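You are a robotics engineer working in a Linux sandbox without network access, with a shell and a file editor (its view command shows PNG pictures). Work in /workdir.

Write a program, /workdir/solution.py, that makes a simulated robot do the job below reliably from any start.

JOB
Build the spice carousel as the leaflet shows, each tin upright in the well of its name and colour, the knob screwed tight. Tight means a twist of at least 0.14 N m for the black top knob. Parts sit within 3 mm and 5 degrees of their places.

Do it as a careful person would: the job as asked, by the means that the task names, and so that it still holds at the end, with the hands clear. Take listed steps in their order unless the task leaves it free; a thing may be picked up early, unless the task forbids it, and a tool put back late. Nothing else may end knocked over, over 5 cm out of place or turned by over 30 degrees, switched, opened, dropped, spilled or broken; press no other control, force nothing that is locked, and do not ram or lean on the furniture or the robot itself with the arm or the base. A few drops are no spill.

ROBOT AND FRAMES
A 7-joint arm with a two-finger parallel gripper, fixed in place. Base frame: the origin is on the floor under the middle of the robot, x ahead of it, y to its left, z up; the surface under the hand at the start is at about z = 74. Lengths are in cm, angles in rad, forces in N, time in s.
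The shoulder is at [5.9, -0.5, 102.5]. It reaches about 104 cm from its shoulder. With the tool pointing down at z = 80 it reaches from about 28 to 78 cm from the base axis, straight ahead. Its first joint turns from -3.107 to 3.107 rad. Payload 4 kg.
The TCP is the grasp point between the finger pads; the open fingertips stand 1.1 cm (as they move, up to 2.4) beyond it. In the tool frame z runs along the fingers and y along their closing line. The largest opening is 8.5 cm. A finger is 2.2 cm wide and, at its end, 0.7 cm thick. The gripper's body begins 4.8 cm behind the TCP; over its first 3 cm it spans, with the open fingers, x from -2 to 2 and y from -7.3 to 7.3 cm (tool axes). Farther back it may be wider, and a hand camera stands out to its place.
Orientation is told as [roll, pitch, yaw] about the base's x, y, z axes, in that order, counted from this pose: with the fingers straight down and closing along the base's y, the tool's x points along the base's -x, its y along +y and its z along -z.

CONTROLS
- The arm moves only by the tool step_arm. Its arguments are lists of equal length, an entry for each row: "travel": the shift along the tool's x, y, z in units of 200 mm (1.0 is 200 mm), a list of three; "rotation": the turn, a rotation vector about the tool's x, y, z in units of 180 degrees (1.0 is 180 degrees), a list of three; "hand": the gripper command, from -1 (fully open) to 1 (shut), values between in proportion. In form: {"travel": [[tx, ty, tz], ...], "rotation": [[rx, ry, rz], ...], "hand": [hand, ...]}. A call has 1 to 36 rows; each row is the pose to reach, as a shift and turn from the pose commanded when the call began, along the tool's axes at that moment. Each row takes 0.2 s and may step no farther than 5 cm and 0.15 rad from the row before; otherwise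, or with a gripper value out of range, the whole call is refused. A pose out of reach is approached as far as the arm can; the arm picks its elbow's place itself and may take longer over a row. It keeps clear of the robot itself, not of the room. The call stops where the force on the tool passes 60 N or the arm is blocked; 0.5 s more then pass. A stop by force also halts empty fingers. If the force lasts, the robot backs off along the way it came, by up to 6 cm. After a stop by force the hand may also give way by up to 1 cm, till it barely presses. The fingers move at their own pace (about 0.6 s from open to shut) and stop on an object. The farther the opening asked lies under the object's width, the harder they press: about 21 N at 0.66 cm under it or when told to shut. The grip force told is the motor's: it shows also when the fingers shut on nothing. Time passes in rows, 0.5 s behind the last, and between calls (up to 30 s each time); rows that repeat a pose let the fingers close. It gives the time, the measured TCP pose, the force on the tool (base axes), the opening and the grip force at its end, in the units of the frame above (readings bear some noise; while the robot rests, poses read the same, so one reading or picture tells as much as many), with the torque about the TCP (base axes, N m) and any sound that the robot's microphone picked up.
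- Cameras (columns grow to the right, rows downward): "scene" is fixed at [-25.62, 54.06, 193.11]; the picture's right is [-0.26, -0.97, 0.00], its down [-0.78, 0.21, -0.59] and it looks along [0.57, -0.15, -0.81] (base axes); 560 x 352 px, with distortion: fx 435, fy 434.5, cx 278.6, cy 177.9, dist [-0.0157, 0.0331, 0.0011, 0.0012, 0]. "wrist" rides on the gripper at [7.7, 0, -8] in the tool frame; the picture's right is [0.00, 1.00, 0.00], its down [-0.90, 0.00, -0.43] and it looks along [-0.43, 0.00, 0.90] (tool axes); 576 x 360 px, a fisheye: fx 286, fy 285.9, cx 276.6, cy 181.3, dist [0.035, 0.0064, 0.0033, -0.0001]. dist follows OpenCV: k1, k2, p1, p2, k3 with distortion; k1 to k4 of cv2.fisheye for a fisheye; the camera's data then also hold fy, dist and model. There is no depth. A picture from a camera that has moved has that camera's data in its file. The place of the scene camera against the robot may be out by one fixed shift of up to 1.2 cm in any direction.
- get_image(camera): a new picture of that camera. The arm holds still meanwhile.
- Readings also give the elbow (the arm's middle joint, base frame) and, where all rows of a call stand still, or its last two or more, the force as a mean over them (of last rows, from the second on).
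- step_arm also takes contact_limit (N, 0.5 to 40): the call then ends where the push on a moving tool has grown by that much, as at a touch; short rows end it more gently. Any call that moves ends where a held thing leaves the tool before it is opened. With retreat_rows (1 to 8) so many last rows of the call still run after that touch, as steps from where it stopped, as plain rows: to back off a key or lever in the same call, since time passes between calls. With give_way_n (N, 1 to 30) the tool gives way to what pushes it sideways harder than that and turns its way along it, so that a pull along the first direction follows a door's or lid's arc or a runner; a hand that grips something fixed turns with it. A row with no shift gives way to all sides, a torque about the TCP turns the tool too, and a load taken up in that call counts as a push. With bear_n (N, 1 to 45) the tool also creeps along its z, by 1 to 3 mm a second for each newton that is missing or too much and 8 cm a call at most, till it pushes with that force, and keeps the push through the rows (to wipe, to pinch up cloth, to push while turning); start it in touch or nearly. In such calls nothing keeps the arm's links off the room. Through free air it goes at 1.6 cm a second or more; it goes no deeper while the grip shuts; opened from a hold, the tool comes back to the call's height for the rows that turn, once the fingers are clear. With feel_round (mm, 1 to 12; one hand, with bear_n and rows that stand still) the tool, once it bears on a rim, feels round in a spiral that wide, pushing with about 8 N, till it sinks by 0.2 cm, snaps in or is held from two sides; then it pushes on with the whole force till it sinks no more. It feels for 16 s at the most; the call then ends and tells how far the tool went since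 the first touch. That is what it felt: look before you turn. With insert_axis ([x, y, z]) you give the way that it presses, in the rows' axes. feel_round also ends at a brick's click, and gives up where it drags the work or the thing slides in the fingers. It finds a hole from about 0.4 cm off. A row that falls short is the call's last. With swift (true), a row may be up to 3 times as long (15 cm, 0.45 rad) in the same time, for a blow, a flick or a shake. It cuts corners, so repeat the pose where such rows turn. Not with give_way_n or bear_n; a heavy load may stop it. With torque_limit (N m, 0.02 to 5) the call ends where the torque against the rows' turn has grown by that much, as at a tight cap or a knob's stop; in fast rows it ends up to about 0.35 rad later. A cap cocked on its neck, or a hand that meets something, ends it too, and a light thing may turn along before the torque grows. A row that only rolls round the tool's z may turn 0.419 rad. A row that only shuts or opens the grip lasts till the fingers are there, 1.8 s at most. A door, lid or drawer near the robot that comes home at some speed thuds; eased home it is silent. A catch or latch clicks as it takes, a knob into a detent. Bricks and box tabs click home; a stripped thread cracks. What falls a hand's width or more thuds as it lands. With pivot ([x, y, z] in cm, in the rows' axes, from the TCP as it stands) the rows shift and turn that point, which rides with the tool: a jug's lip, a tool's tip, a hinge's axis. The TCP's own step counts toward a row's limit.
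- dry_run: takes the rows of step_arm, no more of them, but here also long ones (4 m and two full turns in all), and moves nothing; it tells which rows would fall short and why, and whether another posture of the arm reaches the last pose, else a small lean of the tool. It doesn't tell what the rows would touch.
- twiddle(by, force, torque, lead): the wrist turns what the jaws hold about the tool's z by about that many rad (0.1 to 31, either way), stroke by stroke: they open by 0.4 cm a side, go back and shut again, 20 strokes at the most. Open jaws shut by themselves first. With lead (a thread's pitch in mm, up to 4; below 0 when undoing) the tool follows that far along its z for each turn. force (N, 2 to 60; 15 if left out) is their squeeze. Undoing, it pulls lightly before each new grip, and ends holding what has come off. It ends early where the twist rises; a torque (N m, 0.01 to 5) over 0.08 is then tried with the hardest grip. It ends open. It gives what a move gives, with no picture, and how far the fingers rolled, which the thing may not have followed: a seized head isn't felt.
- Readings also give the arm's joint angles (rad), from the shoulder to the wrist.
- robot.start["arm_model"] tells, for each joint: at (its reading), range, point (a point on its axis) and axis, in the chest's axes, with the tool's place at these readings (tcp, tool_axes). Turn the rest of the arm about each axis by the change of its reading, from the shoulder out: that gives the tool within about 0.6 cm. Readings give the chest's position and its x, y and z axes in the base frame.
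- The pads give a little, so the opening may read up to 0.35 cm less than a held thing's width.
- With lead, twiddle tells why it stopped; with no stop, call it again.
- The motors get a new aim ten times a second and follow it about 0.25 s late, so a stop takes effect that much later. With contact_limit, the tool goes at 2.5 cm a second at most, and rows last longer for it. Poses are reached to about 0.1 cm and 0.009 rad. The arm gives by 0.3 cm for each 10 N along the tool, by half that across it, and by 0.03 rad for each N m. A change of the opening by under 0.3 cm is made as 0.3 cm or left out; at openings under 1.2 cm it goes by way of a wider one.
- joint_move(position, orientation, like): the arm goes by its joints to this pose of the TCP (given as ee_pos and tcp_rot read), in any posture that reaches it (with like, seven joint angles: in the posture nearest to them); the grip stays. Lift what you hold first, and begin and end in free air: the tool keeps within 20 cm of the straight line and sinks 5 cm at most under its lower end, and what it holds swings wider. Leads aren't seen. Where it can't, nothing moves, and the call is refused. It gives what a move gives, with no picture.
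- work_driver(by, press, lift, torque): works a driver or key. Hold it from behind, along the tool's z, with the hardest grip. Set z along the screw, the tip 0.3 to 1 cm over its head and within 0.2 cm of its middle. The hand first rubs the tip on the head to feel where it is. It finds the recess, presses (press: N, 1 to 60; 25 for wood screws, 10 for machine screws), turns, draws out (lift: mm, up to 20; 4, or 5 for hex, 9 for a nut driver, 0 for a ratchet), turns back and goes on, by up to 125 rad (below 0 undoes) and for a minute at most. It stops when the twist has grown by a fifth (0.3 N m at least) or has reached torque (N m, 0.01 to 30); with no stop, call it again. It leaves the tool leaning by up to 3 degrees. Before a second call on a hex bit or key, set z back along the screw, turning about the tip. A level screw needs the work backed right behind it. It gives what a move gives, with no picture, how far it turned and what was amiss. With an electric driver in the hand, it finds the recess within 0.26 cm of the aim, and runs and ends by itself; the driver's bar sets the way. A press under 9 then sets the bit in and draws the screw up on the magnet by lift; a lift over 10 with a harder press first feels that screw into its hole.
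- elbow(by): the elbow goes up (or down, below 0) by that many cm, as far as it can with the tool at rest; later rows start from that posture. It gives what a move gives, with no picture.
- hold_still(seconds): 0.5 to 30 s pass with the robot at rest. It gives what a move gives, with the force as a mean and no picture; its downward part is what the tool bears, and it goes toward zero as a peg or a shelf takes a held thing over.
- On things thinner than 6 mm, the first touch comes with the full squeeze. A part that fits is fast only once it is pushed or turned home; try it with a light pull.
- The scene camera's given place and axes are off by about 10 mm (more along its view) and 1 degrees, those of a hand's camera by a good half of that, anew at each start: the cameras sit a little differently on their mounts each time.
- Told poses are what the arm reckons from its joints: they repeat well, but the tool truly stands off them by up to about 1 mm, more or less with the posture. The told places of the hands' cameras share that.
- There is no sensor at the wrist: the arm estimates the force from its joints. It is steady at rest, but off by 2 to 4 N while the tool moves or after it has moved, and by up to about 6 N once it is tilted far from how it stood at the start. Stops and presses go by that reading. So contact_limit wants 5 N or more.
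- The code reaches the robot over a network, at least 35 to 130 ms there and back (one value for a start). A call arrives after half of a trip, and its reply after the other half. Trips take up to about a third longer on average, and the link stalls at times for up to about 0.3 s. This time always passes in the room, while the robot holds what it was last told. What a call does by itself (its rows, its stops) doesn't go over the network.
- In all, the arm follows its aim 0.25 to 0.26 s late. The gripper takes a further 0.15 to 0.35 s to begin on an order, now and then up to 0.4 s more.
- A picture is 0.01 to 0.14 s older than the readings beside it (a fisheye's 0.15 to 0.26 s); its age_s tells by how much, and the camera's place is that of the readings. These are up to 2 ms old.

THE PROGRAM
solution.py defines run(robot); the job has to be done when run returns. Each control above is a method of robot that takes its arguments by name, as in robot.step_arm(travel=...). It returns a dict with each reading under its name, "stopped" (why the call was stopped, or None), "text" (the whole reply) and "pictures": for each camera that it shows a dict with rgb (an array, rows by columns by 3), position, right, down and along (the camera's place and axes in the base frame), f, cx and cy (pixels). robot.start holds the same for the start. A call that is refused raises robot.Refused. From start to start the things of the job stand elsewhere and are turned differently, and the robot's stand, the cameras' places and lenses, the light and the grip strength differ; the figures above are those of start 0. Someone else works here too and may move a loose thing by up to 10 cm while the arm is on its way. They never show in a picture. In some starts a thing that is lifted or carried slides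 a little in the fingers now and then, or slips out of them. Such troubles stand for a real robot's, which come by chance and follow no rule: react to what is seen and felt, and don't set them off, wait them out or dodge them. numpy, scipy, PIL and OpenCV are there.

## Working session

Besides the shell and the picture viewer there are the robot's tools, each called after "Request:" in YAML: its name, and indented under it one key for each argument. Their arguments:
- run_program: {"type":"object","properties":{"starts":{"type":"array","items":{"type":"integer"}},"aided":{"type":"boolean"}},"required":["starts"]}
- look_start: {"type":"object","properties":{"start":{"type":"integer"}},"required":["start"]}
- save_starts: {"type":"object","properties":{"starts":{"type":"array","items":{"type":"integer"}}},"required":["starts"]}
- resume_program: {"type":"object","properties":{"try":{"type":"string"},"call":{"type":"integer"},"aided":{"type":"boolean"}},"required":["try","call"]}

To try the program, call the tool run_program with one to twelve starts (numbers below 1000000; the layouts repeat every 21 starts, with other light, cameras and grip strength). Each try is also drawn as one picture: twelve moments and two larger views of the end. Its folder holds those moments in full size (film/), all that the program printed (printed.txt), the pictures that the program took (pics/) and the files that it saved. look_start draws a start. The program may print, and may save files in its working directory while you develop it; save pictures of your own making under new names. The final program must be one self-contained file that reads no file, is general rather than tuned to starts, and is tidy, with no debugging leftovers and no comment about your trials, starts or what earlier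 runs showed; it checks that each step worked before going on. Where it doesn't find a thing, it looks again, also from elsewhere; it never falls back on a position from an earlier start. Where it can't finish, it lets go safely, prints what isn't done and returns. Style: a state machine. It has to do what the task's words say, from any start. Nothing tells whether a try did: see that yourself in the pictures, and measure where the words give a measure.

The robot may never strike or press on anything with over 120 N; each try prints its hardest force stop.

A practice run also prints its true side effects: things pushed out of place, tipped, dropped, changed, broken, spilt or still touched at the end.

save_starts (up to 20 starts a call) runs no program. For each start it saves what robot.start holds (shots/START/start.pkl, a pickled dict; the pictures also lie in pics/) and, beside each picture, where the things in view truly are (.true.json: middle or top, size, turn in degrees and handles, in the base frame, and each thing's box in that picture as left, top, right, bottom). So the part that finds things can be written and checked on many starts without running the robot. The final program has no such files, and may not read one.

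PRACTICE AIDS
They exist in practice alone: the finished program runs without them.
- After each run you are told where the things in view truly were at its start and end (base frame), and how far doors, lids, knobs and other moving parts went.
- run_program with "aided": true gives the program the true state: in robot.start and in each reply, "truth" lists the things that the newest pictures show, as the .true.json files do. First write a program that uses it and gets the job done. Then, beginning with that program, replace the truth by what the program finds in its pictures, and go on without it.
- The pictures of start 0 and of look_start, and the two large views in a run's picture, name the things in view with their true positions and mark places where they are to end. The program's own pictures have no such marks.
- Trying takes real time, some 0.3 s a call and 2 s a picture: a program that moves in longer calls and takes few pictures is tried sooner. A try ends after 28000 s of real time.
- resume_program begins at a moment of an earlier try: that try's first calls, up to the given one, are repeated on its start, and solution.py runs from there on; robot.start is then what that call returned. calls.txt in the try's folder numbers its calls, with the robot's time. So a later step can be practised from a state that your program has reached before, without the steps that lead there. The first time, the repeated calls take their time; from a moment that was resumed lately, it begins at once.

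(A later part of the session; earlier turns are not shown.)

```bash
        pictures = [picture.without(fitted) for picture in pictures]
        fit = best_fit(pictures, outline, [pose, pose + 0.1 * UP, pose - 0.1 * UP])
        return fit if fit.share > 0.5 else best_fit(pictures, outline, starts_round(fit.pose, 0.5))

    # ---- finding things again

    def find_turntable(self, pictures, name, near, within):
        """The pose of this turntable, with its base at the height of near, or None."""
        views = steepest(pictures, near, 3)
        for pose in find_well_patterns(views[0], near, within, near[2], self.parts[name].fitted):
            gap, spin = match_wells(views, pose, name, near[2])
            if gap < 0.4:
                return np.array([*pose[:2], spin])
        return None

    def locate_carousel(self, pictures):
        table, _ = self.top_tier()
        if table:
            pose = self.find_turntable(pictures, table.name, table.place, 13)
        else:
            pose = find_foot(steepest(pictures, self.foot, 1)[0], self.foot, 13)
        if pose is None:
            raise Trouble("the carousel is not in sight")
        self.move_carousel(pose)
        self.move_carousel(self.fit_carousel(steepest(pictures, self.foot, 3)).pose)
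        for tin in self.top_tier()[1]:
            lid, floor = (max([0] + [score for _, score in round_edges(pictures, tin.place + z * UP, 2, 0.6)])
                          for z in (tin.shape.height, 0.5))
            if floor > lid + 0.15:
                tin.place, tin.fitted = None, False

    def locate_turntable(self, pictures, table, dropped):
        """Finds a loose turntable on the bench or, if it was dropped, on the post."""
        places = [(self.goal(table).place, 1)] * dropped + [(self.foot, BENCH_REACH)]
        places[-1:-1] = [(table.place, 13)] * (table.place is not None)
        table.place = None
        for near, within in places:
            pose = self.find_turntable(pictures, table.name, near, within)
            if pose is not None and (near[2] > TABLE or apart(pose, self.foot) > FOOT_RADIUS):
                table.place, table.axes = at_height(pose, near[2]), about_z(pose[2])
                table.fitted = near[2] > TABLE
                return

    def floors(self, part):
        """Level places besides the bench on which a dropped part may stand: middle and radius."""
        top, _ = self.top_tier()
        tables = [table for table in self.known() if table.kind == "turntable" and not table.fitted]
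        floors = [(table.place + z * UP, PLATE_RADIUS) for table in tables + [top] * bool(top)
                  for z in (WELL_FLOOR, PLATE_HEIGHT)]
        floors += [(at_height(self.foot, FOOT_TOP), FOOT_RADIUS)] * (not top)
        return floors + [(self.goal(part).place, 0.5)] * (part.kind != "tin")

    def standing(self, pictures, part, floor, within):
        """Sightings of parts like this one that stand on a floor: (part, sureness, tint)."""
        shape = part.shape
        radius, height, _ = shape.edges[0]
        return [(Part(part.name, at_height(xy, floor[2])), roundness,
                 face_tint(pictures, at_height(xy, floor[2] + shape.height), shape.face))
                for xy, roundness in round_edges(pictures, floor + height * UP, radius, within)[:40]]

    def vacant(self, part):
        """Whether no known thing takes up the room that this part would need."""
        if part.lowest < TABLE + 0.5:
            return self.free_radius(part.middle) > part.shape.radius - 0.5
        return all(other.distance(part.middle) > part.shape.radius - 0.5 for other in self.known()
                   if other.kind != "turntable" and other.middle[2] > part.lowest)

    def assign(self, parts, sightings):
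        """Gives each of these parts of one kind the sighting that suits it best, if any does."""
        costs = np.zeros((len(parts), len(sightings) + len(parts)))
        for column, (seen, sureness, colour) in enumerate(sightings):
            gaps = [tint_gap(colour, part.name, 0.3 if seen.kind == "sleeve" else 0.6) for part in parts]
            costs[:, column] = np.maximum(gaps, 0.1) - sureness + 0.3
        for part, column in zip(parts, linear_sum_assignment(costs)[1]):
            seen = sightings[column][0] if column < len(sightings) else Part(part.name)
            part.place, part.axes = seen.place, seen.axes

    def locate(self, pictures, dropped=None):
        """Finds the small loose parts: where they were, or else anywhere that they may be."""
        loose = [part for part in self.parts.values() if not part.fitted and part.kind != "turntable"]
        for part in loose:
            if part.place is not None:
                self.assign([part], self.standing(pictures, part, part.place, 1.0) * int(part.upright))
        for kind in SHAPES:
            lost = [part for part in loose if part.kind == kind and part.place is None]
            if not lost:
                continue
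            views = [picture.without(self.bodies()) for picture in pictures]
            floors = [(self.foot, BENCH_REACH)] + (self.floors(dropped) if dropped else [])
            sightings = [sighting for floor in floors for sighting in self.standing(views, lost[0], *floor)]
            self.assign(lost, [sighting for sighting in sightings if self.vacant(sighting[0])])
        if dropped in loose and dropped.place is not None:
            dropped.fitted = np.linalg.norm(dropped.place - self.goal(dropped).place) < 0.5

E
python3 - <<'E'
p='/workdir/src/f_plan.py'; s=open(p).read()
head='''# ---------------------------------------------------------------- planning moves

HOVER = 8.0             # the hand comes down on a part from this height, and lifts it as far
PLAY, SLACK = 1.4, 0.8  # by which the jaws open wider than the part to take it, and to let it go
BODY_RADIUS, BODY_START, WRIST_RADIUS = 3.8, 10.2, 5.0
BOX_MARGINS = np.array([0.0, 0.0, 0.2, 0.2, 0.2, 0.2, 0.2, 0.3, 0.4, 0.4, 0.6])
AMPLE, SCANT = 0.35, 0.1        # room beyond those margins
CARRYING_TILT = 0.3
JOINT_LEVERS = np.array([50, 40, 20, 30, 15, 15, 8])    # about how far the hand goes for each rad

# Leans of the hand against a part, the best first: to reach far, to let the post pass by the palm,
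# to stand a fallen part up, and to lay it down another way.
REACHING = np.radians([0, 10, 20, 30, 40, 50, 60])
THREADING = np.radians([0, 30, 35, 50, 55, -35, -40])
RIGHTING = np.radians([60, 50, 70, 40, 20])
LAYING = np.radians([90, 110, 130, 140, 150])


@dataclass
class Hold:
    """How a part sits in the hand: its base and its axes, both in tool axes."""
    base: np.ndarray
    axes: np.ndarray

    @classmethod
    def touching(cls, shape, lean, height, behind, aside=0.0):
        """The pads touch at a height on the part, so far behind their ends and off their middle."""
        axes = hand_axes(0, lean).T
        contact = np.array([aside, 0.0, fingertip(2 * shape.radius) - behind])
        return cls(contact - height * axes[:, 2], axes)

    @classmethod
    def standing(cls, shape, lean):
        """The part's axis passes through the pads, on their middle line where that can be."""
        s, c = abs(np.sin(lean)), np.cos(lean)
        rise = shape.contact - shape.tips
        behind = max((rise - PAD_HALF_WIDTH * s) / c, 0.35 if s < 0.7 else 0.7)
        aside = ((rise - behind * c) / s - PAD_HALF_WIDTH) * np.sign(lean) if lean else 0.0
        return cls.touching(shape, lean, shape.contact, behind, aside)

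    @classmethod
    def fallen(cls, shape, lean):
        return cls.touching(shape, lean, 0.72 * shape.height, 0.45 * shape.radius)

    def hand_on(self, part, rise=0.0):
        """The pose of the hand that holds the part like this, or of one that is so much higher."""
        axes = part.axes @ self.axes.T
        return part.place - axes @ self.base + rise * UP, axes

    def held(self, part, position, axes):
        """The part as it is in a hand at this pose."""
        return replace(part, place=position + axes @ self.base, axes=axes @ self.axes)


@dataclass
class Way:
    """How the hand comes straight down on a place, from a posture rise above it."""
    axes: np.ndarray
    above: np.ndarray
    rise: float
    room: float

    @property
    def merit(self):
        strain = abs(self.above[4]) + abs(self.above[6]) + 4 * max(0.6 - abs(self.above[5]), 0)
        return min(self.room, 0.8) + 0.2 * min(self.room, 2.0) - 0.08 * strain


@dataclass
class Errand:
    """A plan to take a part and to leave it as target shows: fitted, or on the bench."""
    part: Part
    target: Part
    hold: Hold
    take: Way
    leave: Way


class Pilot:
    """Chooses poses and paths that keep the arm clear of the things on the bench."""

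    def __init__(self, arm, bench):
        self.arm, self.bench = arm, bench

    def room(self, q, opening, points, pose=None):
        """The least distance from hand and forearm to the points and to the bench top."""
        position, axes, elbow = self.arm.pose_at(q)
        position, axes = pose or (position, axes)
        body, wrist = (position - back * axes[:, 2] for back in (BODY_START, self.arm.hand_length))
        boxes, upward = hand_boxes(opening), axes[2] * [1, -np.sign(axes[2, 1]), 1]
        heights = position[2] + (boxes * upward).min(1).sum(1) - TABLE - BOX_MARGINS
        rooms = [3 * heights[:2].min(), heights[2:].min(), body[2] - TABLE - BODY_RADIUS,
                 wrist[2] - TABLE - WRIST_RADIUS,
                 off_segment(points, wrist + 6 * axes[:, 2], wrist).min() - WRIST_RADIUS - 0.5,
                 off_segment(points, wrist, elbow).min() - WRIST_RADIUS - 1.5]
        local = (points - position) @ axes
        local[:, 1] = np.abs(local[:, 1])
        local = local[(np.abs(local - [2, 0, -11]) < [11, 11, 17]).all(1)]
        off_body = np.hypot(np.maximum(np.hypot(local[:, 0], local[:, 1]) - BODY_RADIUS, 0),
                            np.maximum(local[:, 2] + BODY_START, 0)) - 0.3
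        outside = np.maximum(np.maximum(boxes[:, 0] - local[:, None], local[:, None] - boxes[:, 1]), 0)
        off_boxes = np.linalg.norm(outside, axis=2) - BOX_MARGINS
        return min(*rooms, off_body.min(initial=3), off_boxes.min(initial=3))

    # ---- errands

    def ways(self, part, hold, least):
        """The ways to take or leave the part where it is, with at least so much room."""
        rise, opening = HOVER, 2 * part.shape.radius + (SLACK if part.fitted else PLAY)
        if part.fitted:
            rise = 7.2 if part.kind == "tin" else POST_TOP + 2.0 - part.place[2]
        points, ways = self.bench.solid(without=part.name), []
        for yaw in np.radians(np.arange(-180, 180, 7.5)):
            position, axes = hold.hand_on(replace(part, axes=part.axes @ about_z(yaw)))
            if axes[2, 2] > -0.3 or abs(axes[2, 1]) > 0.4:
                continue
            for side in (1, -1) if axes[2, 2] > -0.999 else (1,):
                line = [self.arm.posture(position + z * UP, axes, side) for z in (0, rise / 2, rise)]
                if all(q is not None for q in line) and np.abs(np.diff(line, axis=0)).max() < 0.55:
                    room = self.room(line[0], opening, points, (position, axes))
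                    ways += [Way(axes, line[-1], rise, room)] * int(room > least)
        return ways

    def errands(self, part, targets, holds, least):
        """Plans to take the part with one of these holds and to leave it as one of the targets."""
        for hold in holds:
            takes = self.ways(part, hold, least)
            for target in targets if takes else ():
                pairs = sorted(product(takes, self.ways(target, hold, least)), key=lambda pair: (
                    0.05 * np.abs(pair[0].above - pair[1].above).sum() - pair[0].merit - pair[1].merit))
                for take, leave in pairs[:3] + pairs[3::len(pairs) // 5 + 1]:
                    grip = replace(hold, axes=take.axes.T @ part.axes)
                    if self.route(take.above, leave.above, 2 * part.shape.radius, (part, grip)):
                        yield Errand(part, replace(target, axes=leave.axes @ grip.axes), grip, take, leave)

    def free_places(self, part):
        """The part as it would stand at open places within easy reach, the best first."""
        bench = self.bench
        cells = Plan(bench.foot, 60, 2.0).xy.reshape(-1, 2)
        inside = [bench.spread.find_simplex(cells + step) >= 0 for step in product((-2, 2), repeat=2)]
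        reach = np.hypot(*(cells - self.arm.shoulder[:2]).T)
        rated = [(bench.free_radius(xy, part.name) - part.width, xy)
                 for xy in cells[np.all(inside, axis=0) & (np.abs(reach - 52) < 16)]
                 if apart(xy, part.place) > 3]
        rated.sort(key=lambda r: 0.05 * apart(r[1], part.place) - min(r[0], 6))
        places = []
        for gap, xy in rated:
            if gap > 1.5 and all(apart(xy, other) > 5 for other in places):
                places.append(at_height(xy, TABLE))
        return [Part(part.name, place) for place in places[:12]]

    def fitting_errands(self, part, least):
        """Plans to fit the part, or else to bring it a step nearer to that."""
        shape, goal = part.shape, self.bench.goal(part)
        leans = {"tin": REACHING[:4], "knob": REACHING[:1]}.get(part.kind, THREADING)
        holds = [Hold.standing(shape, lean) for lean in leans]
        if part.upright:
            yield from self.errands(part, [goal], holds, least)
        final = next((hold for hold in holds if self.ways(goal, hold, least)), None)
        places = [place for place in self.free_places(part) if final and self.ways(place, final, AMPLE)]
        if part.upright:
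            yield from self.errands(part, places, [Hold.standing(shape, a) for a in REACHING], least)
        else:
            righting = [Hold.fallen(shape, lean) for lean in RIGHTING]
            yield from self.errands(part, places, righting, least)
            lying = [Part(part.name, place.place + shape.radius * UP - shape.height / 2 * heading(a),
                          about_z(a) @ about_y(np.pi / 2))
                     for place in places[:4] for a in np.arange(8) * np.pi / 4]
            lying = [target for target in lying if self.ways(target, righting[0], AMPLE)]
            yield from self.errands(part, lying, [Hold.fallen(shape, a) for a in LAYING], least)

    def clearing_errands(self, part, least):
        """Plans to move a neighbour away from the part, the nearest first."""
        def gap(other):
            return part.distance(at_height(other.middle, part.middle[2])) - other.width

        for other in sorted(self.bench.known(without=part.name), key=gap):
            if other.upright and not other.fitted and gap(other) < 8:
                places = [place for place in self.free_places(other) if gap(place) > 8]
                holds = [Hold.standing(other.shape, lean) for lean in REACHING]
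                yield from self.errands(other, places, holds, least)

    def errand(self, parts):
        """The simplest roomy plan for the first of these parts that has one, or None."""
        return next((errand for plans in (self.fitting_errands, self.clearing_errands)
                     for part in parts for least in (AMPLE, SCANT)
                     for errand in plans(part, least)), None)

    # ---- paths

'''
t=s[s.index("    def viewpoint"):]
a=t.index("        part, hold = load"); b=t.index("    def route")
t=t[:a]+'''        part, hold = load
        held = hold.held(part, position, axes)
        if part.upright and held.axes[2, 2] < np.cos(CARRYING_TILT):
            return -9.0
        return min(room, held.distance(points).min(), held.lowest - TABLE)

'''+t[b:]
t=t.replace("self.bench.solid(without=load and load[0])","self.bench.solid(without=load and load[0].name)")
open(p,'w').write(head+t.rstrip()+'\n\n')
E
cat > src/g_job.py <<'E'

# ---------------------------------------------------------------- the job

# Where the survey looks: along and across the bench, from the foot.
SURVEY = ((20, 5), (42, 10), (42, -15), (20, -17), (0, -17), (-20, -17), (-42, -15), (-42, 10),
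          (-20, 5))
SURVEY_HEIGHT = 40.0
PATIENCE = 7            # setbacks with one part before the job is given up


class Job:
    """The state machine. Each state is a method that returns the next state.

    find_foot -> calibrate -> survey -> choose -> reach -> grasp -> carry
    -> set_down | thread | seat_tin | screw_knob -> confirm -> choose ... -> inspect -> withdraw
    A state that raises Trouble leads to recover, and from there to carry or to survey.
    """

    def __init__(self, robot):
        self.robot = robot
        self.arm = Arm(robot)
        self.bench = Bench()
        self.pilot = Pilot(self.arm, self.bench)
        self.mount = np.zeros(6)
        self.views = []             # pictures that the next survey uses as well
        self.errand = None
        self.gripping = False
        self.spot = None            # where the last trouble was, until that has been looked over
        self.dropped = None         # the part that may have ended anywhere, on the carousel too
        self.setbacks = Counter()

    # ---- looking

    def look(self, between_fingers=False):
        """A picture from where the hand is. The fingers are left out, except round a small part."""
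        self.arm.follow([self.arm.aim])
        picture = Picture(self.robot.get_image(camera="wrist")["pictures"]["wrist"], self.mount)
        if not between_fingers:
            picture.hide_fingers(self.arm.opening)
        return picture

    def look_down(self, target, height=SURVEY_HEIGHT, turn=0.0):
        """A picture from above a place; after each setback it is taken from somewhere else."""
        count = sum(self.setbacks.values())
        q = self.pilot.viewpoint(target + 4 * min(count, 1) * heading(2.4 * count), height, turn)
        if self.bench.spread is not None:
            self.pilot.travel(q)
        elif self.arm.swing(q):
            raise Trouble("stopped on the way to a view")
        return self.look()

    def sight(self, part, slack):
        """Corrects a part's pose by a look from where the hand is."""
        fit = best_fit([self.look(between_fingers=part.kind != "turntable")],
                       lambda shift: part.moved(shift).outline(), starts_round(np.zeros(3), slack))
        print("  sight", part.name, fit.pose.round(2), fit.agreeing, fit.due)  # DEV
        if fit.share < 0.3:
            raise Trouble(f"the {part.name} is not where it should be")
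        seen = part.moved(fit.pose)
        part.place, part.axes = seen.place, seen.axes

    # ---- the part in the hand

    def holding(self):
        return self.gripping and self.arm.opening > self.errand.part.shape.radius

    def held(self):
        """The part in the hand, where it is now."""
        if not self.holding():
            raise Trouble(f"the {self.errand.part.name} has slipped out")
        return self.errand.hold.held(self.errand.part, self.arm.position, self.arm.axes)

    def gap(self):
        """How high the part in the hand is over its target."""
        return self.held().place[2] - self.errand.target.place[2]

    def lower(self, gap, step, limit):
        """Lowers the part to a height over its target; tells whether it met something."""
        return self.arm.rise(gap - self.gap(), step, contact_limit=limit)

    def check_hold(self, picture):
        """Measures how the part sits in the fingers, and allows for it if it has slid down."""
        held = self.held()
        ways = np.array([self.arm.axes[:, 1], UP])
        fit = best_fit([picture], lambda shift: replace(held, place=held.place + shift @ ways).outline(),
                       [[0, -slide] for slide in (0, 0.4, 0.8, 1.2, 1.6)], spans=(0.25, 0.12))
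        print("  hold", held.name, fit.pose.round(2), fit.agreeing, fit.due)  # DEV
        if fit.share < 0.3:
            return False
        shift = [np.clip(fit.pose[0], -0.15, 0.15), fit.pose[1] * (abs(fit.pose[1]) > 0.4)]
        self.errand.hold.base = self.errand.hold.base + shift @ ways @ self.arm.axes
        return True

    def let_go(self):
        """Leaves the part at its target and takes the hand straight up."""
        errand = self.errand
        errand.part.place, errand.part.axes = errand.target.place, errand.target.axes
        if errand.target.fitted:
            errand.part.place = at_height(self.held().place, errand.target.place[2])
        self.gripping = False
        self.arm.set_opening(2 * errand.part.shape.radius + SLACK)
        self.arm.rise(max(errand.leave.rise, 5))

    # ---- states that find things

    def find_foot(self):
        arm = self.arm
        arm.glide(at_height(arm.position, max(arm.position[2], TABLE + 36)))
        ahead = arm.azimuth(self.robot.start["ee_pos"])
        for aside in (0, -0.5, 0.5, -1.0, 1.0, -1.6, 1.6):
            target = at_height(arm.shoulder + 46 * heading(ahead + aside), TABLE)
            foot = find_foot(self.look_down(target, 54), target, 50)
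            if foot is not None:
                self.bench.foot = at_height(foot, TABLE)
                return self.calibrate
        raise Trouble("the foot is not in sight")

    def calibrate(self):
        """Finds out how the camera truly sits on the hand, and where the large things are."""
        bench = self.bench
        pictures = [self.look_down(bench.foot, turn=turn) for turn in (2.1, -2.1, 0.0)]
        poses = find_well_patterns(pictures[-1], bench.foot, 40)[:2]
        if len(poses) < 2:
            raise Trouble("a turntable is not in sight")
        values, miss = calibrate(pictures, bench.foot[:2], poses)
        poses = values[12:].reshape(2, 3)
        matches = {(name, k): match_wells(pictures, poses[k], name) for name in WELLS for k in (0, 1)}
        pale = min((0, 1), key=lambda k: matches["pale", k][0] + matches["dark", 1 - k][0])
        for name, k in (("pale", pale), ("dark", 1 - pale)):
            table = bench.parts[name]
            table.place, table.axes = at_height(poses[k], TABLE), about_z(matches[name, k][1])
        along = bearing(poses[1 - pale] - poses[pale])
        sureness, middle, along = find_leaflet(pictures, values[6:8], along)
        print("calibrated", miss, sureness, values[:6].round(3), values[6:12].round(2), matches)  # DEV
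        if miss > 0.8 or sureness < 0.3:
            raise Trouble("the views of foot, turntables and leaflet do not agree")
        self.mount, bench.foot, self.views = values[:6], at_height(values[6:], TABLE), pictures
        bench.set_leaflet(middle, along)
        return self.survey

    def survey(self):
        """Looks the whole bench over, and more closely where there was trouble."""
        bench, pictures = self.bench, list(self.views)
        if self.spot is not None:
            pictures += [self.look_down(self.spot + 8 * heading(turn), 36) for turn in (0, 2.1, 4.2)]
            pictures.append(self.look_down(bench.foot, SURVEY_HEIGHT + 6))
        pictures += [self.look_down(bench.foot + about_z(bench.along) @ [u, v, 0]) for u, v in SURVEY]
        if self.spot is not None:
            bench.locate_carousel(pictures)
            for table in (bench.parts[name] for name in WELLS if not bench.parts[name].fitted):
                bench.locate_turntable(pictures, table, table is self.dropped)
        bench.locate(pictures, self.dropped)
        if bench.spread is None:
            bench.spread = Delaunay([part.place[:2] for part in bench.known()])
        self.views, self.spot = [], None
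        missing = [part.name for part in bench.parts.values() if part.place is None]
        print("  survey", missing, self.dropped)  # DEV
        if missing and sum(self.setbacks.values()) < 2:
            raise Trouble(f"not found: {', '.join(missing)}")
        return self.choose

    # ---- states that move parts

    def choose(self):
        """Plans the next errand of the leaflet's first unfinished step."""
        if self.spot is not None:
            return self.survey
        self.errand, parts = None, self.pending()
        if not parts:
            return self.inspect
        if parts[0].place is None:
            raise Trouble(f"the {parts[0].name} is not in sight")
        self.errand = self.pilot.errand([part for part in parts if part.place is not None])
        if self.errand is None:
            raise Trouble(f"no way to take the {parts[0].name}")
        return self.reach

    def reach(self):
        """Brings the open fingers to just above the height of the tins, over the part."""
        part, hold = self.errand.part, self.errand.hold
        self.arm.set_opening(2 * part.shape.radius + PLAY)
        self.pilot.travel(self.errand.take.above, hold.hand_on(part, HOVER))
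        self.arm.glide(*hold.hand_on(part, 6.7 - part.shape.tips * part.upright), step=1.5)
        self.sight(part, 0.4)
        return self.grasp

    def grasp(self):
        arm, part, hold = self.arm, self.errand.part, self.errand.hold
        position, axes = hold.hand_on(part)
        arm.glide(at_height(position, arm.aim[0][2]), axes)
        if arm.glide(position, axes, step=1.0, contact_limit=7):
            raise Trouble("the hand met something on the way down")
        self.sight(part, 0.2)
        position, axes = hold.hand_on(part)
        if apart(position, arm.position) > 0.15:
            arm.glide(position, axes)
        hold.base = (part.place - arm.position) @ arm.axes * [1, 0, 1]
        arm.set_opening(0)
        if abs(arm.opening - 2 * part.shape.radius + 0.05) > 0.35:
            raise Trouble("the grip missed")
        self.gripping = True
        if arm.rise(HOVER):
            raise Trouble(f"stopped in lifting: {arm.reading['stopped']}")
        return self.carry

    def carry(self):
        """Brings the part to just over its target, and aims it by a look at both."""
        bench, errand = self.bench, self.errand
        part, target, hold, leave = errand.part, errand.target, errand.hold, errand.leave
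        self.pilot.travel(leave.above, hold.hand_on(target, leave.rise), (part, hold))
        picture = self.look(between_fingers=part.kind != "turntable")
        square = self.check_hold(picture)
        if not target.fitted:
            return self.set_down
        if not square:
            raise Trouble(f"the {part.name} sits askew in the fingers")
        picture.hide_fingers(self.arm.opening)
        fit = bench.fit_carousel([picture.without(self.held().bodies(0.15))])
        print("  carousel", (fit.pose - bench.carousel_pose()).round(2), fit.agreeing, fit.due)  # DEV
        if fit.due > 40:
            if fit.share < 0.25:
                raise Trouble("the carousel is not where it was")
            bench.move_carousel(fit.pose)
        target.place = bench.goal(part).place
        self.arm.glide(*hold.hand_on(target, leave.rise - 0.5))
        return {"tin": self.seat_tin, "knob": self.screw_knob}.get(part.kind, self.thread)

    def set_down(self):
        self.lower(-0.6, 1.0, 6)
        print("  set", round(self.gap(), 2))  # DEV
        if self.gap() > 1.5:
            self.spot = at_height(self.arm.position, TABLE)
        self.let_go()
        return self.choose

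    def thread(self):
        """Lowers a bored part over the post and down to its seat."""
        if self.lower(POST_TOP - 1.8 - self.errand.target.place[2], 0.3, 6) and self.holding():
            self.arm.feel_for_hole()
            if self.held().place[2] > POST_TOP - 0.4:
                raise Trouble("the bore did not find the post")
        if self.gap() > 0.3:
            self.lower(-0.7, 0.6, 9)
        print("  seated", round(self.gap(), 2))  # DEV
        if not -0.55 < self.gap() < 1.0:
            raise Trouble(f"the {self.errand.part.name} did not come to rest on its seat")
        self.let_go()
        return self.confirm

    def seat_tin(self):
        if not self.lower(2.0, 1.0, 7):
            self.lower(-0.3, 0.3, 6)
        print("  seated", round(self.gap(), 2))  # DEV
        if 0.45 < self.gap() < 1.6:
            self.arm.feel_for_hole()
            print("  felt", round(self.gap(), 2))  # DEV
        if self.gap() > 0.45:
            raise Trouble("the tin did not go into its well")
        self.let_go()
        return self.confirm

    def screw_knob(self):
        """Starts the knob on its thread, tries it with a pull, and only then screws it tight."""
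        arm = self.arm
        self.lower(0.0, 0.3, 6)
        arm.feel_for_hole()
        arm.roll(1.5)
        caught = arm.rise(1.0, 0.15, contact_limit=8)
        print("  caught", caught, round(self.gap(), 2))  # DEV
        if not caught or self.gap() > THREAD_LENGTH + 0.8:
            arm.roll(-1.5)
            raise Trouble("the knob did not catch the thread")
        arm.rise(-0.15)
        self.errand.part.place = at_height(self.held().place, SEATS["knob"])
        self.gripping = False
        return self.tighten

    def tighten(self):
        """Turns the knob until the twist stands at once, on a fresh grip, at the torque asked for."""
        arm = self.arm
        for _ in range(8):
            arm.note(self.robot.twiddle(by=25, force=20, torque=TIGHT, lead=10 * THREAD_PITCH))
            if "torque" in (arm.reading["stopped"] or "") and arm.reading["fingers rolled"] < 0.5:
                arm.set_opening(2 * SHAPES["knob"].radius + PLAY)
                arm.rise(5)
                return self.confirm
        raise Trouble("the knob does not come tight")

    def confirm(self):
        """Checks that the part has stayed in its place, now that the hand has left it."""
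        bench, part = self.bench, self.errand.part
        left = part.place
        self.sight(part, 0.3)
        if apart(part.place, left) > 0.6:
            raise Trouble(f"the {part.name} has not stayed in its place")
        pose, part.fitted = bench.carousel_pose(), True
        if part.kind == "tin":
            drag = left - bench.goal(part).place
            pose[:2] += drag[:2] * (np.linalg.norm(drag) > 0.3)
        else:
            pose = [*(left + part.place)[:2] / 2, part.spin if part.kind == "turntable" else pose[2]]
        bench.move_carousel(pose)
        return self.choose

    def inspect(self):
        """A last look from above at the finished carousel."""
        pictures = [self.look_down(self.bench.foot + 6 * heading(turn), SURVEY_HEIGHT + 6)
                    for turn in (0, 2.1, 4.2)]
        self.bench.locate_carousel(pictures)
        if self.pending():
            raise Trouble("a well is empty")
        return self.withdraw

    # ---- states that deal with trouble

    def pending(self):
        """The parts that the first unfinished step still lacks."""
        steps = ([self.bench.parts[name] for name in step if not self.bench.parts[name].fitted]
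                 for step in STEPS)
        return next((parts for parts in steps if parts), [])

    def recover(self):
        """Gets the hand clear. A part that is still held is tried once more, then put back."""
        arm, errand = self.arm, self.errand
        self.spot = at_height(arm.position, TABLE)
        if self.holding():
            near = apart(self.held().place, errand.target.place) < 3
            arm.rise(max(errand.leave.rise - self.gap(), 0) if near else 3)
            if self.setbacks[errand.part.name] % 2:
                self.spot = None
            else:
                errand.target, errand.leave = copy(errand.part), errand.take
            return self.carry
        if errand:
            self.dropped = errand.part
            if self.gripping:
                errand.part.place, self.gripping = None, False
            arm.set_opening(max(arm.opening, 2 * errand.part.shape.radius) + SLACK)
        near_post = self.bench.foot is not None and apart(arm.position, self.bench.foot) < 15
        arm.rise(max((POST_TOP + 8 if near_post else TABLE + 14) - arm.position[2], 0))
        self.errand = None
        return self.survey if self.mount.any() else self.find_foot

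    def withdraw(self):
        """Sets down what is still held, takes the hand clear and tells what is not done."""
        arm = self.arm
        if self.holding():
            arm.rise(TABLE - self.held().lowest - 0.5, 1.0, contact_limit=6)
            arm.set_opening(arm.opening + SLACK)
        arm.rise(max(POST_TOP + 10 - arm.position[2], 0))
        undone = [name for step in STEPS for name in step if not self.bench.parts[name].fitted]
        print(f"Not done: {', '.join(undone)} not fitted." if undone else "Done: the carousel is built.")

    def run(self, state):
        while state:
            try:
                state = state()
            except (Trouble, self.robot.Refused) as trouble:
                print(f"Trouble in {state.__name__}: {trouble}.")
                subject = self.errand.part.name if self.errand else "bench"
                self.setbacks[subject] += 1
                if state == self.withdraw:
                    return
                state = self.recover if self.setbacks[subject] < PATIENCE else self.withdraw


def run(robot):
    job = Job(robot)
    job.run(job.find_foot)
E
cat > dev/build.py <<'E'
"""build.py final | dev [hook.py] [--resume RUN CALL]"""
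import sys,glob,pickle,zlib,base64
src=''.join(open(f).read() for f in sorted(glob.glob('/workdir/src/*.py')))
a=sys.argv[1:]
if a[0]=='dev':
    src=src.replace('state = state()\n','state = self.step(state)\n')
    src+=open('/workdir/dev/spy.py').read()
    if '--resume' in a:
        i=a.index('--resume'); st=pickle.load(open(f'/workdir/runs/{a[i+1]}/meta.pkl','rb'))['states'][int(a[i+2])]
        print('resume in state',st[1]); src+='\n_RESUME=%r\n'%base64.b64encode(zlib.compress(pickle.dumps(st))).decode(); a=a[:i]
    for h in a[1:]: src+='\n'+open(h).read()
else: src=''.join(l for l in src.splitlines(True) if not l.rstrip().endswith('# DEV'))
open('/workdir/solution.py','w').write(src); compile(src,'solution.py','exec')
E
python3 - <<'E'
p='/workdir/dev/spy.py'; s=open(p).read()
s=s.replace("hold=e and (e.hold.lean,e.hold.base.copy()),place=e and e.part.place,","hold=e and (e.hold.base.copy(),e.hold.axes.copy()),place=e and e.part.place,axes=e and e.part.axes,")
s=s.replace("(p.place,p.spin,p.fitted)","(p.place,p.axes,p.fitted)")
s=s.replace("('Not done','Done','CRASH')","('Not done','Done','CRASH','Trouble')")
s=s.replace("""    if type(v).__name__ in('Part','Bench','Hold','Errand','Way'): return ('@',type(v).__name__,_plain(v.__dict__))""","""    if type(v).__name__ in('Part','Bench','Hold','Errand','Way'): return ('@',type(v).__name__,_plain(v.__dict__),id(v))
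    if isinstance(v,Counter): return v""")
s=s.replace("if isinstance(v,tuple) and len(v)==3 and","if isinstance(v,Counter): return v\n    if isinstance(v,tuple) and len(v)>=3 and")
s=s.replace("if v[1]=='Part' and v[2]['name'] in memo: return memo[v[2]['name']]","if v[3] in memo: return memo[v[3]]")
s=s.replace("        if v[1]=='Part': memo[o.name]=o\n","        memo[v[3]]=o\n")
s=s.replace("j=Job(spy); spy.job=j; first=None","j=Job(spy); spy.job=j; first=j.find_foot")
s=s.replace("    inner=j.step\n","")
s=s.replace("return inner(state)","return state()")
s=s.replace("(e.part.name,round(np.degrees(e.hold.lean)),'ferry' if e.stopover is not None else '')","(e.part.name,round(np.degrees(np.arctan2(e.hold.axes[0,2],-e.hold.axes[2,2]))),'' if e.target.fitted else 'ferry')")
s=s.replace("        j.arm.note(spy.hold_still(seconds=.5))","        spy.n-=1; j.arm.note(spy.hold_still(seconds=.5))")
s=s.replace("    print('Done in %.0f s","    print('Done in %.0f s")
open(p,'w').write(s)
E
python3 dev/build.py dev && python3 -m pyflakes solution.py 2>/dev/null | head; grep -n "Hold\|stopover" dev/simplan.py dev/slides.py | head
```

```text
dev/simplan.py:17:            out.append('%s(r%d)%s L%d %.1f/%.1f %s,%d'%(e.part.name[:5],r,'' if e.stopover is None else '>F',round(np.degrees(e.hold.lean)),e.take.room,e.leave.room,len(r0) if r0 else 'NOROUTE',len(r1)))
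dev/simplan.py:18:            if e.stopover is not None: e.part.place=e.stopover
dev/slides.py:13:            base,ax=Hold(*m['hold']).part_pose(*tool(m)); c=base+ax[:,2]*SHAPES[KINDS[m['part']]].height/2
```

```bash
cd /workdir; ls; wc -l src/*
```

```text
dev
pics
runs
shots
solution.py
src
start0
v
  127 src/a_base.py
  142 src/b_arm.py
  242 src/c_pic.py
  169 src/d_find.py
  247 src/e_bench.py
  262 src/f_plan.py
  369 src/g_job.py
 1558 total
```

```bash
cd /workdir; cat src/a_base.py src/b_arm.py
```

```text
"""Builds the spice carousel in the leaflet's order. Lengths are in cm, angles in rad."""
from collections import Counter
from copy import copy
from dataclasses import dataclass, field, replace
from itertools import product

import cv2
import numpy as np
from scipy import ndimage
from scipy.optimize import least_squares, linear_sum_assignment
from scipy.spatial import Delaunay
from scipy.spatial.transform import Rotation

# ---------------------------------------------------------------- the kit

TABLE = 74.0
UP = np.array([0.0, 0.0, 1.0])
FOOT_RADIUS, FOOT_TOP = 7.9, TABLE + 2.5
POST_RADIUS, POST_TOP, BORE_RADIUS = 0.5, TABLE + 20.6, 0.53
PLATE_RADIUS, PLATE_HEIGHT = 8.69, 1.65
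WELL_CIRCLE, WELL_RADIUS, WELL_FLOOR = 5.8, 2.03, 0.5
LEAFLET_WIDTH, LEAFLET_SETBACK, LEAFLET_HEIGHT = 42.5, 15.5, 26.5
THREAD_PITCH, THREAD_LENGTH = 0.15, 0.9
TIGHT = 0.3     # N m: well over the 0.14 asked for, since the wrist only estimates the twist

# Which part of a circle shows as a clean edge from above.
NEAR_SIDE, FAR_SIDE, ALL_ROUND = 1, -1, 0


@dataclass(frozen=True)
class Shape:
    radius: float       # of the cylinder that the fingers take
    height: float
    tips: float         # height of the fingertips over the part's base in a grasp
    contact: float      # height of the middle of the contact
    face: tuple         # the radii between which its top shows its colour
    edges: tuple        # radius, height and side of each circular edge; the first outlines the top


def tube(radius, height):
    return ((radius, height - 0.02, FAR_SIDE), (radius, 0.02, NEAR_SIDE),
            (BORE_RADIUS, height, ALL_ROUND))


SHAPES = {
    "tin": Shape(2.0, 5.5, 3.4, 4.8, (1.0, 1.6), ((1.97, 5.42, FAR_SIDE), (1.96, 0.08, NEAR_SIDE))),
    "ring": Shape(2.0, 1.0, 0.15, 0.7, (0.9, 1.6), tube(1.99, 1.0)),
    "sleeve": Shape(1.2, 5.7, 3.3, 4.7, (0.75, 1.05), tube(1.2, 5.7)),
    "knob": Shape(1.7, 3.2, 1.5, 2.5, (0.2, 1.1), ((1.68, 2.77, ALL_ROUND), (1.29, 3.2, ALL_ROUND))),
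    "collar": Shape(1.2, 2.0, 0.4, 1.4, (0.7, 1.05), tube(1.2, 2.0)),
    "turntable": Shape(1.25, 3.6, 1.85, 2.9, (0.75, 1.05), ((PLATE_RADIUS, PLATE_HEIGHT, FAR_SIDE),)),
}

# The wells of each turntable, clockwise as seen from above.
WELLS = {
    "pale": ("caraway", "mace", "nutmeg", "fennel", "turmeric", "chilli"),
    "dark": ("mustard", "nigella", "garlic", "cardamom", "ginger", "sumac"),
}

TINS = WELLS["pale"] + WELLS["dark"]

# What goes on the post, from the foot up, and the leaflet's order of work.
STACK = {"first ring": "ring", "pale": "turntable", "sleeve": "sleeve", "second ring": "ring",
         "dark": "turntable", "collar": "collar", "knob": "knob"}
KINDS = {**STACK, **dict.fromkeys(TINS, "tin")}
SEATS = dict(zip(STACK, np.cumsum([FOOT_TOP] + [SHAPES[k].height for k in STACK.values()])))
SEATS["knob"] = POST_TOP - THREAD_LENGTH
STEPS = (("first ring",), ("pale",), WELLS["pale"], ("sleeve",), ("second ring",),
         ("dark",), WELLS["dark"], ("collar",), ("knob",))

# The tint of each part's top against that of the bench round it.
TINTS = {
    "caraway": (-0.57, 0.79, -0.21), "mace": (0.35, -0.45, -0.14), "nutmeg": (0.06, 0.07, -0.35),
    "fennel": (-0.73, -0.15, -0.33), "turmeric": (-0.07, -0.87, 0.05), "chilli": (0.85, 0.25, -0.4),
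    "mustard": (-0.23, 0.36, 0.08), "nigella": (-0.21, 0.33, -0.73), "garlic": (-0.22, 0.33, 0.5),
    "cardamom": (-1.03, 0.36, -0.2), "ginger": (0.17, 0.45, 0.3), "sumac": (0.13, 1.0, -0.2),
    "first ring": (-0.21, 0.31, 0.5), "second ring": (-0.21, 0.31, 0.5),
    "sleeve": (-0.21, 0.31, 0.0), "collar": (0.02, -0.5, -0.4), "knob": (-0.21, 0.34, -0.8),
}


class Trouble(Exception):
    """A step did not go as planned; the state machine decides what to try next."""


def wrap(angle):
    return (angle + np.pi) % (2 * np.pi) - np.pi


def heading(angle):
    angle = np.asarray(angle, float)
    return np.stack([np.cos(angle), np.sin(angle), np.zeros_like(angle)], -1)


def bearing(vector):
    return np.arctan2(vector[1], vector[0])


def apart(a, b):
    return float(np.hypot(a[0] - b[0], a[1] - b[1]))


def at_height(point, z):
    return np.array([point[0], point[1], z], float)


def about_z(angle):
    c, s = np.cos(angle), np.sin(angle)
    return np.array([[c, -s, 0], [s, c, 0], [0, 0, 1.0]])


def about_y(angle):
    c, s = np.cos(angle), np.sin(angle)
    return np.array([[c, 0, s], [0, 1.0, 0], [-s, 0, c]])


def off_segment(points, start, end):
    span = end - start
    share = np.clip((points - start) @ span / (span @ span + 1e-9), 0, 1)
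    return np.linalg.norm(points - start - share[:, None] * span, axis=1)


def turn_between(a, b):
    """Rotation vector, in the axes of a, that takes a to b."""
    return Rotation.from_matrix(a.T @ b).as_rotvec()


# ---------------------------------------------------------------- the arm

AT_REST = np.diag([-1.0, 1.0, -1.0])
FULL_OPENING = 8.5
PAD_HALF_WIDTH = 1.1
CAMERA_PLACE = np.array([7.7, 0.0, -8.0])
CAMERA_TILT = np.radians(25.5)


def hand_axes(yaw, lean):
    """Tool axes with level jaws. The camera's side faces yaw; with lean over 0 it is on top."""
    return about_z(yaw) @ about_y(-lean) @ np.diag([1.0, -1.0, -1.0])


def fingertip(opening):
    """How far the fingertips stand beyond the TCP; the fingers swing on parallel links."""
    return np.sqrt(5.7 ** 2 - (opening / 2 - 0.5) ** 2) - 3.2


class Arm:
    """Readings, kinematics and plain moves."""

    def __init__(self, robot):
        self.robot = robot
        self.command = -1.0
        self.note(robot.start)
        model = robot.start["arm_model"]
        joints = np.array(model["point"]) + robot.start["chest position"]
        tcp = np.array(model["tcp"]) + robot.start["chest position"]
        self.shoulder = at_height(joints[0], joints[1, 2])
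        self.upper_arm = np.linalg.norm(joints[3] - joints[1])
        self.forearm = np.linalg.norm(joints[5] - joints[3])
        self.hand_length = np.linalg.norm(tcp - joints[5])
        self.limits = np.array(model["range"]) + [0.15, -0.15]

    @property
    def position(self):
        return np.array(self.reading["ee_pos"], float)

    @property
    def axes(self):
        return Rotation.from_euler("xyz", self.reading["tcp_rot"]).as_matrix() @ AT_REST

    @property
    def opening(self):
        return self.reading["finger_gap"]

    @property
    def joints(self):
        return np.array(self.reading["joint angles"], float)

    def azimuth(self, point):
        return bearing(np.asarray(point)[:2] - self.shoulder[:2])

    def posture(self, position, axes, side=1):
        """Joint angles with the elbow upright and the wrist bent to a side; None near a limit."""
        a, b = self.upper_arm, self.forearm
        wrist = position - self.hand_length * axes[:, 2] - self.shoulder
        span = np.linalg.norm(wrist)
        bend = (span ** 2 - a * a - b * b) / (2 * a * b)
        if not -1 < bend < np.cos(0.3):
            return None
        q1, q4 = bearing(wrist), np.arccos(bend)
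        q2 = np.arccos(wrist[2] / span) - np.arctan2(b * np.sin(q4), a + b * bend)
        rest = (about_z(q1) @ about_y(q2 + q4)).T @ axes @ np.diag([-1.0, -1.0, 1.0])
        q5, q6 = -bearing(rest[:2, 2]), np.arccos(np.clip(rest[2, 2], -1, 1))
        q7 = -np.arctan2(rest[2, 1], -rest[2, 0])
        if side < 0:
            q5, q6, q7 = wrap(q5 + np.pi), -q6, wrap(q7 + np.pi)
        q = np.array([q1, q2, 0.0, q4, q5, q6, q7])
        within = np.all(q > self.limits[:, 0]) and np.all(q < self.limits[:, 1])
        return q if within and abs(q6) > 0.25 else None

    def pose_at(self, q):
        """TCP, tool axes and elbow at the given joint angles."""
        axes = about_z(q[0]) @ about_y(q[1])
        elbow = self.shoulder + self.upper_arm * axes[:, 2]
        axes = axes @ about_z(-q[2]) @ about_y(q[3])
        wrist = elbow + self.forearm * axes[:, 2]
        axes = axes @ about_z(-q[4]) @ about_y(q[5]) @ about_z(np.pi - q[6])
        return wrist + self.hand_length * axes[:, 2], axes, elbow

    def note(self, reading, aim=None):
        """Takes in a reply and tells why it stopped. Rows count from the pose last commanded."""
        self.reading = reading
        reached = (aim and np.linalg.norm(aim[0] - self.position) < 0.16
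                   and np.linalg.norm(turn_between(aim[1], self.axes)) < 0.013)
        self.aim = aim if reached else (self.position, self.axes)
        return reading["stopped"]

    def follow(self, poses, **options):
        """Runs through the poses as rows; tells whether the arm was stopped on the way."""
        origin, axes = self.aim
        return self.note(self.robot.step_arm(
            travel=[(axes.T @ (p - origin) / 20).tolist() for p, _ in poses],
            rotation=[(turn_between(axes, a) / np.pi).tolist() for _, a in poses],
            hand=[self.command] * len(poses), **options), poses[-1])

    def glide(self, position, axes=None, step=3.0, **options):
        """A straight move; tells whether the arm was stopped on the way."""
        origin, start = self.aim
        turn = np.zeros(3) if axes is None else turn_between(start, axes)
        rows = max(np.linalg.norm(position - origin) / step, np.linalg.norm(turn) / 0.12, 1)
        rows = min(int(np.ceil(rows)), 35)
        shares = list(np.arange(1, rows + 1) / rows) + [1.0]
        return self.follow([(origin + (position - origin) * share,
                             start @ Rotation.from_rotvec(turn * share).as_matrix())
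                            for share in shares], **options)

    def rise(self, height, step=1.5, **options):
        return self.glide(self.aim[0] + height * UP, step=step, **options)

    def swing(self, q, pose=None):
        """A move by the joints; tells whether it was stopped. The robot would choose its own way
        where this one bends far, so such a move goes in halves, as does one that is refused."""
        position, axes = pose or self.pose_at(q)[:2]
        angles = Rotation.from_matrix(axes @ AT_REST.T).as_euler("xyz")
        path = np.array([self.pose_at(via)[0] for via in np.linspace(self.joints, q, 9)])
        sag = min(path[0, 2], path[-1, 2]) - path[:, 2].min()
        if off_segment(path, path[0], path[-1]).max() < 12 and sag < 3:
            try:
                return self.note(self.robot.joint_move(
                    position=position.tolist(), orientation=angles.tolist(), like=q.tolist()),
                    (position, axes))
            except self.robot.Refused:
                if np.abs(q - self.joints).max() < 0.3:
                    return self.glide(position, axes)
        return self.swing((self.joints + q) / 2) or self.swing(q, pose)

    def set_opening(self, opening):
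        self.command = float(np.clip(1 - 2 * opening / FULL_OPENING, -1, 1))
        self.follow([self.aim] * 2)

    def feel_for_hole(self):
        """Bears down lightly and feels round until what the hand holds sinks in."""
        self.follow([self.aim] * 3, bear_n=8, feel_round=5, insert_axis=(-self.axes[2]).tolist())

    def roll(self, angle):
        """Turns the hand about its own axis; over 0 is the way that tightens a screw."""
        position, axes = self.aim
        return self.glide(position, axes @ about_z(angle))
```

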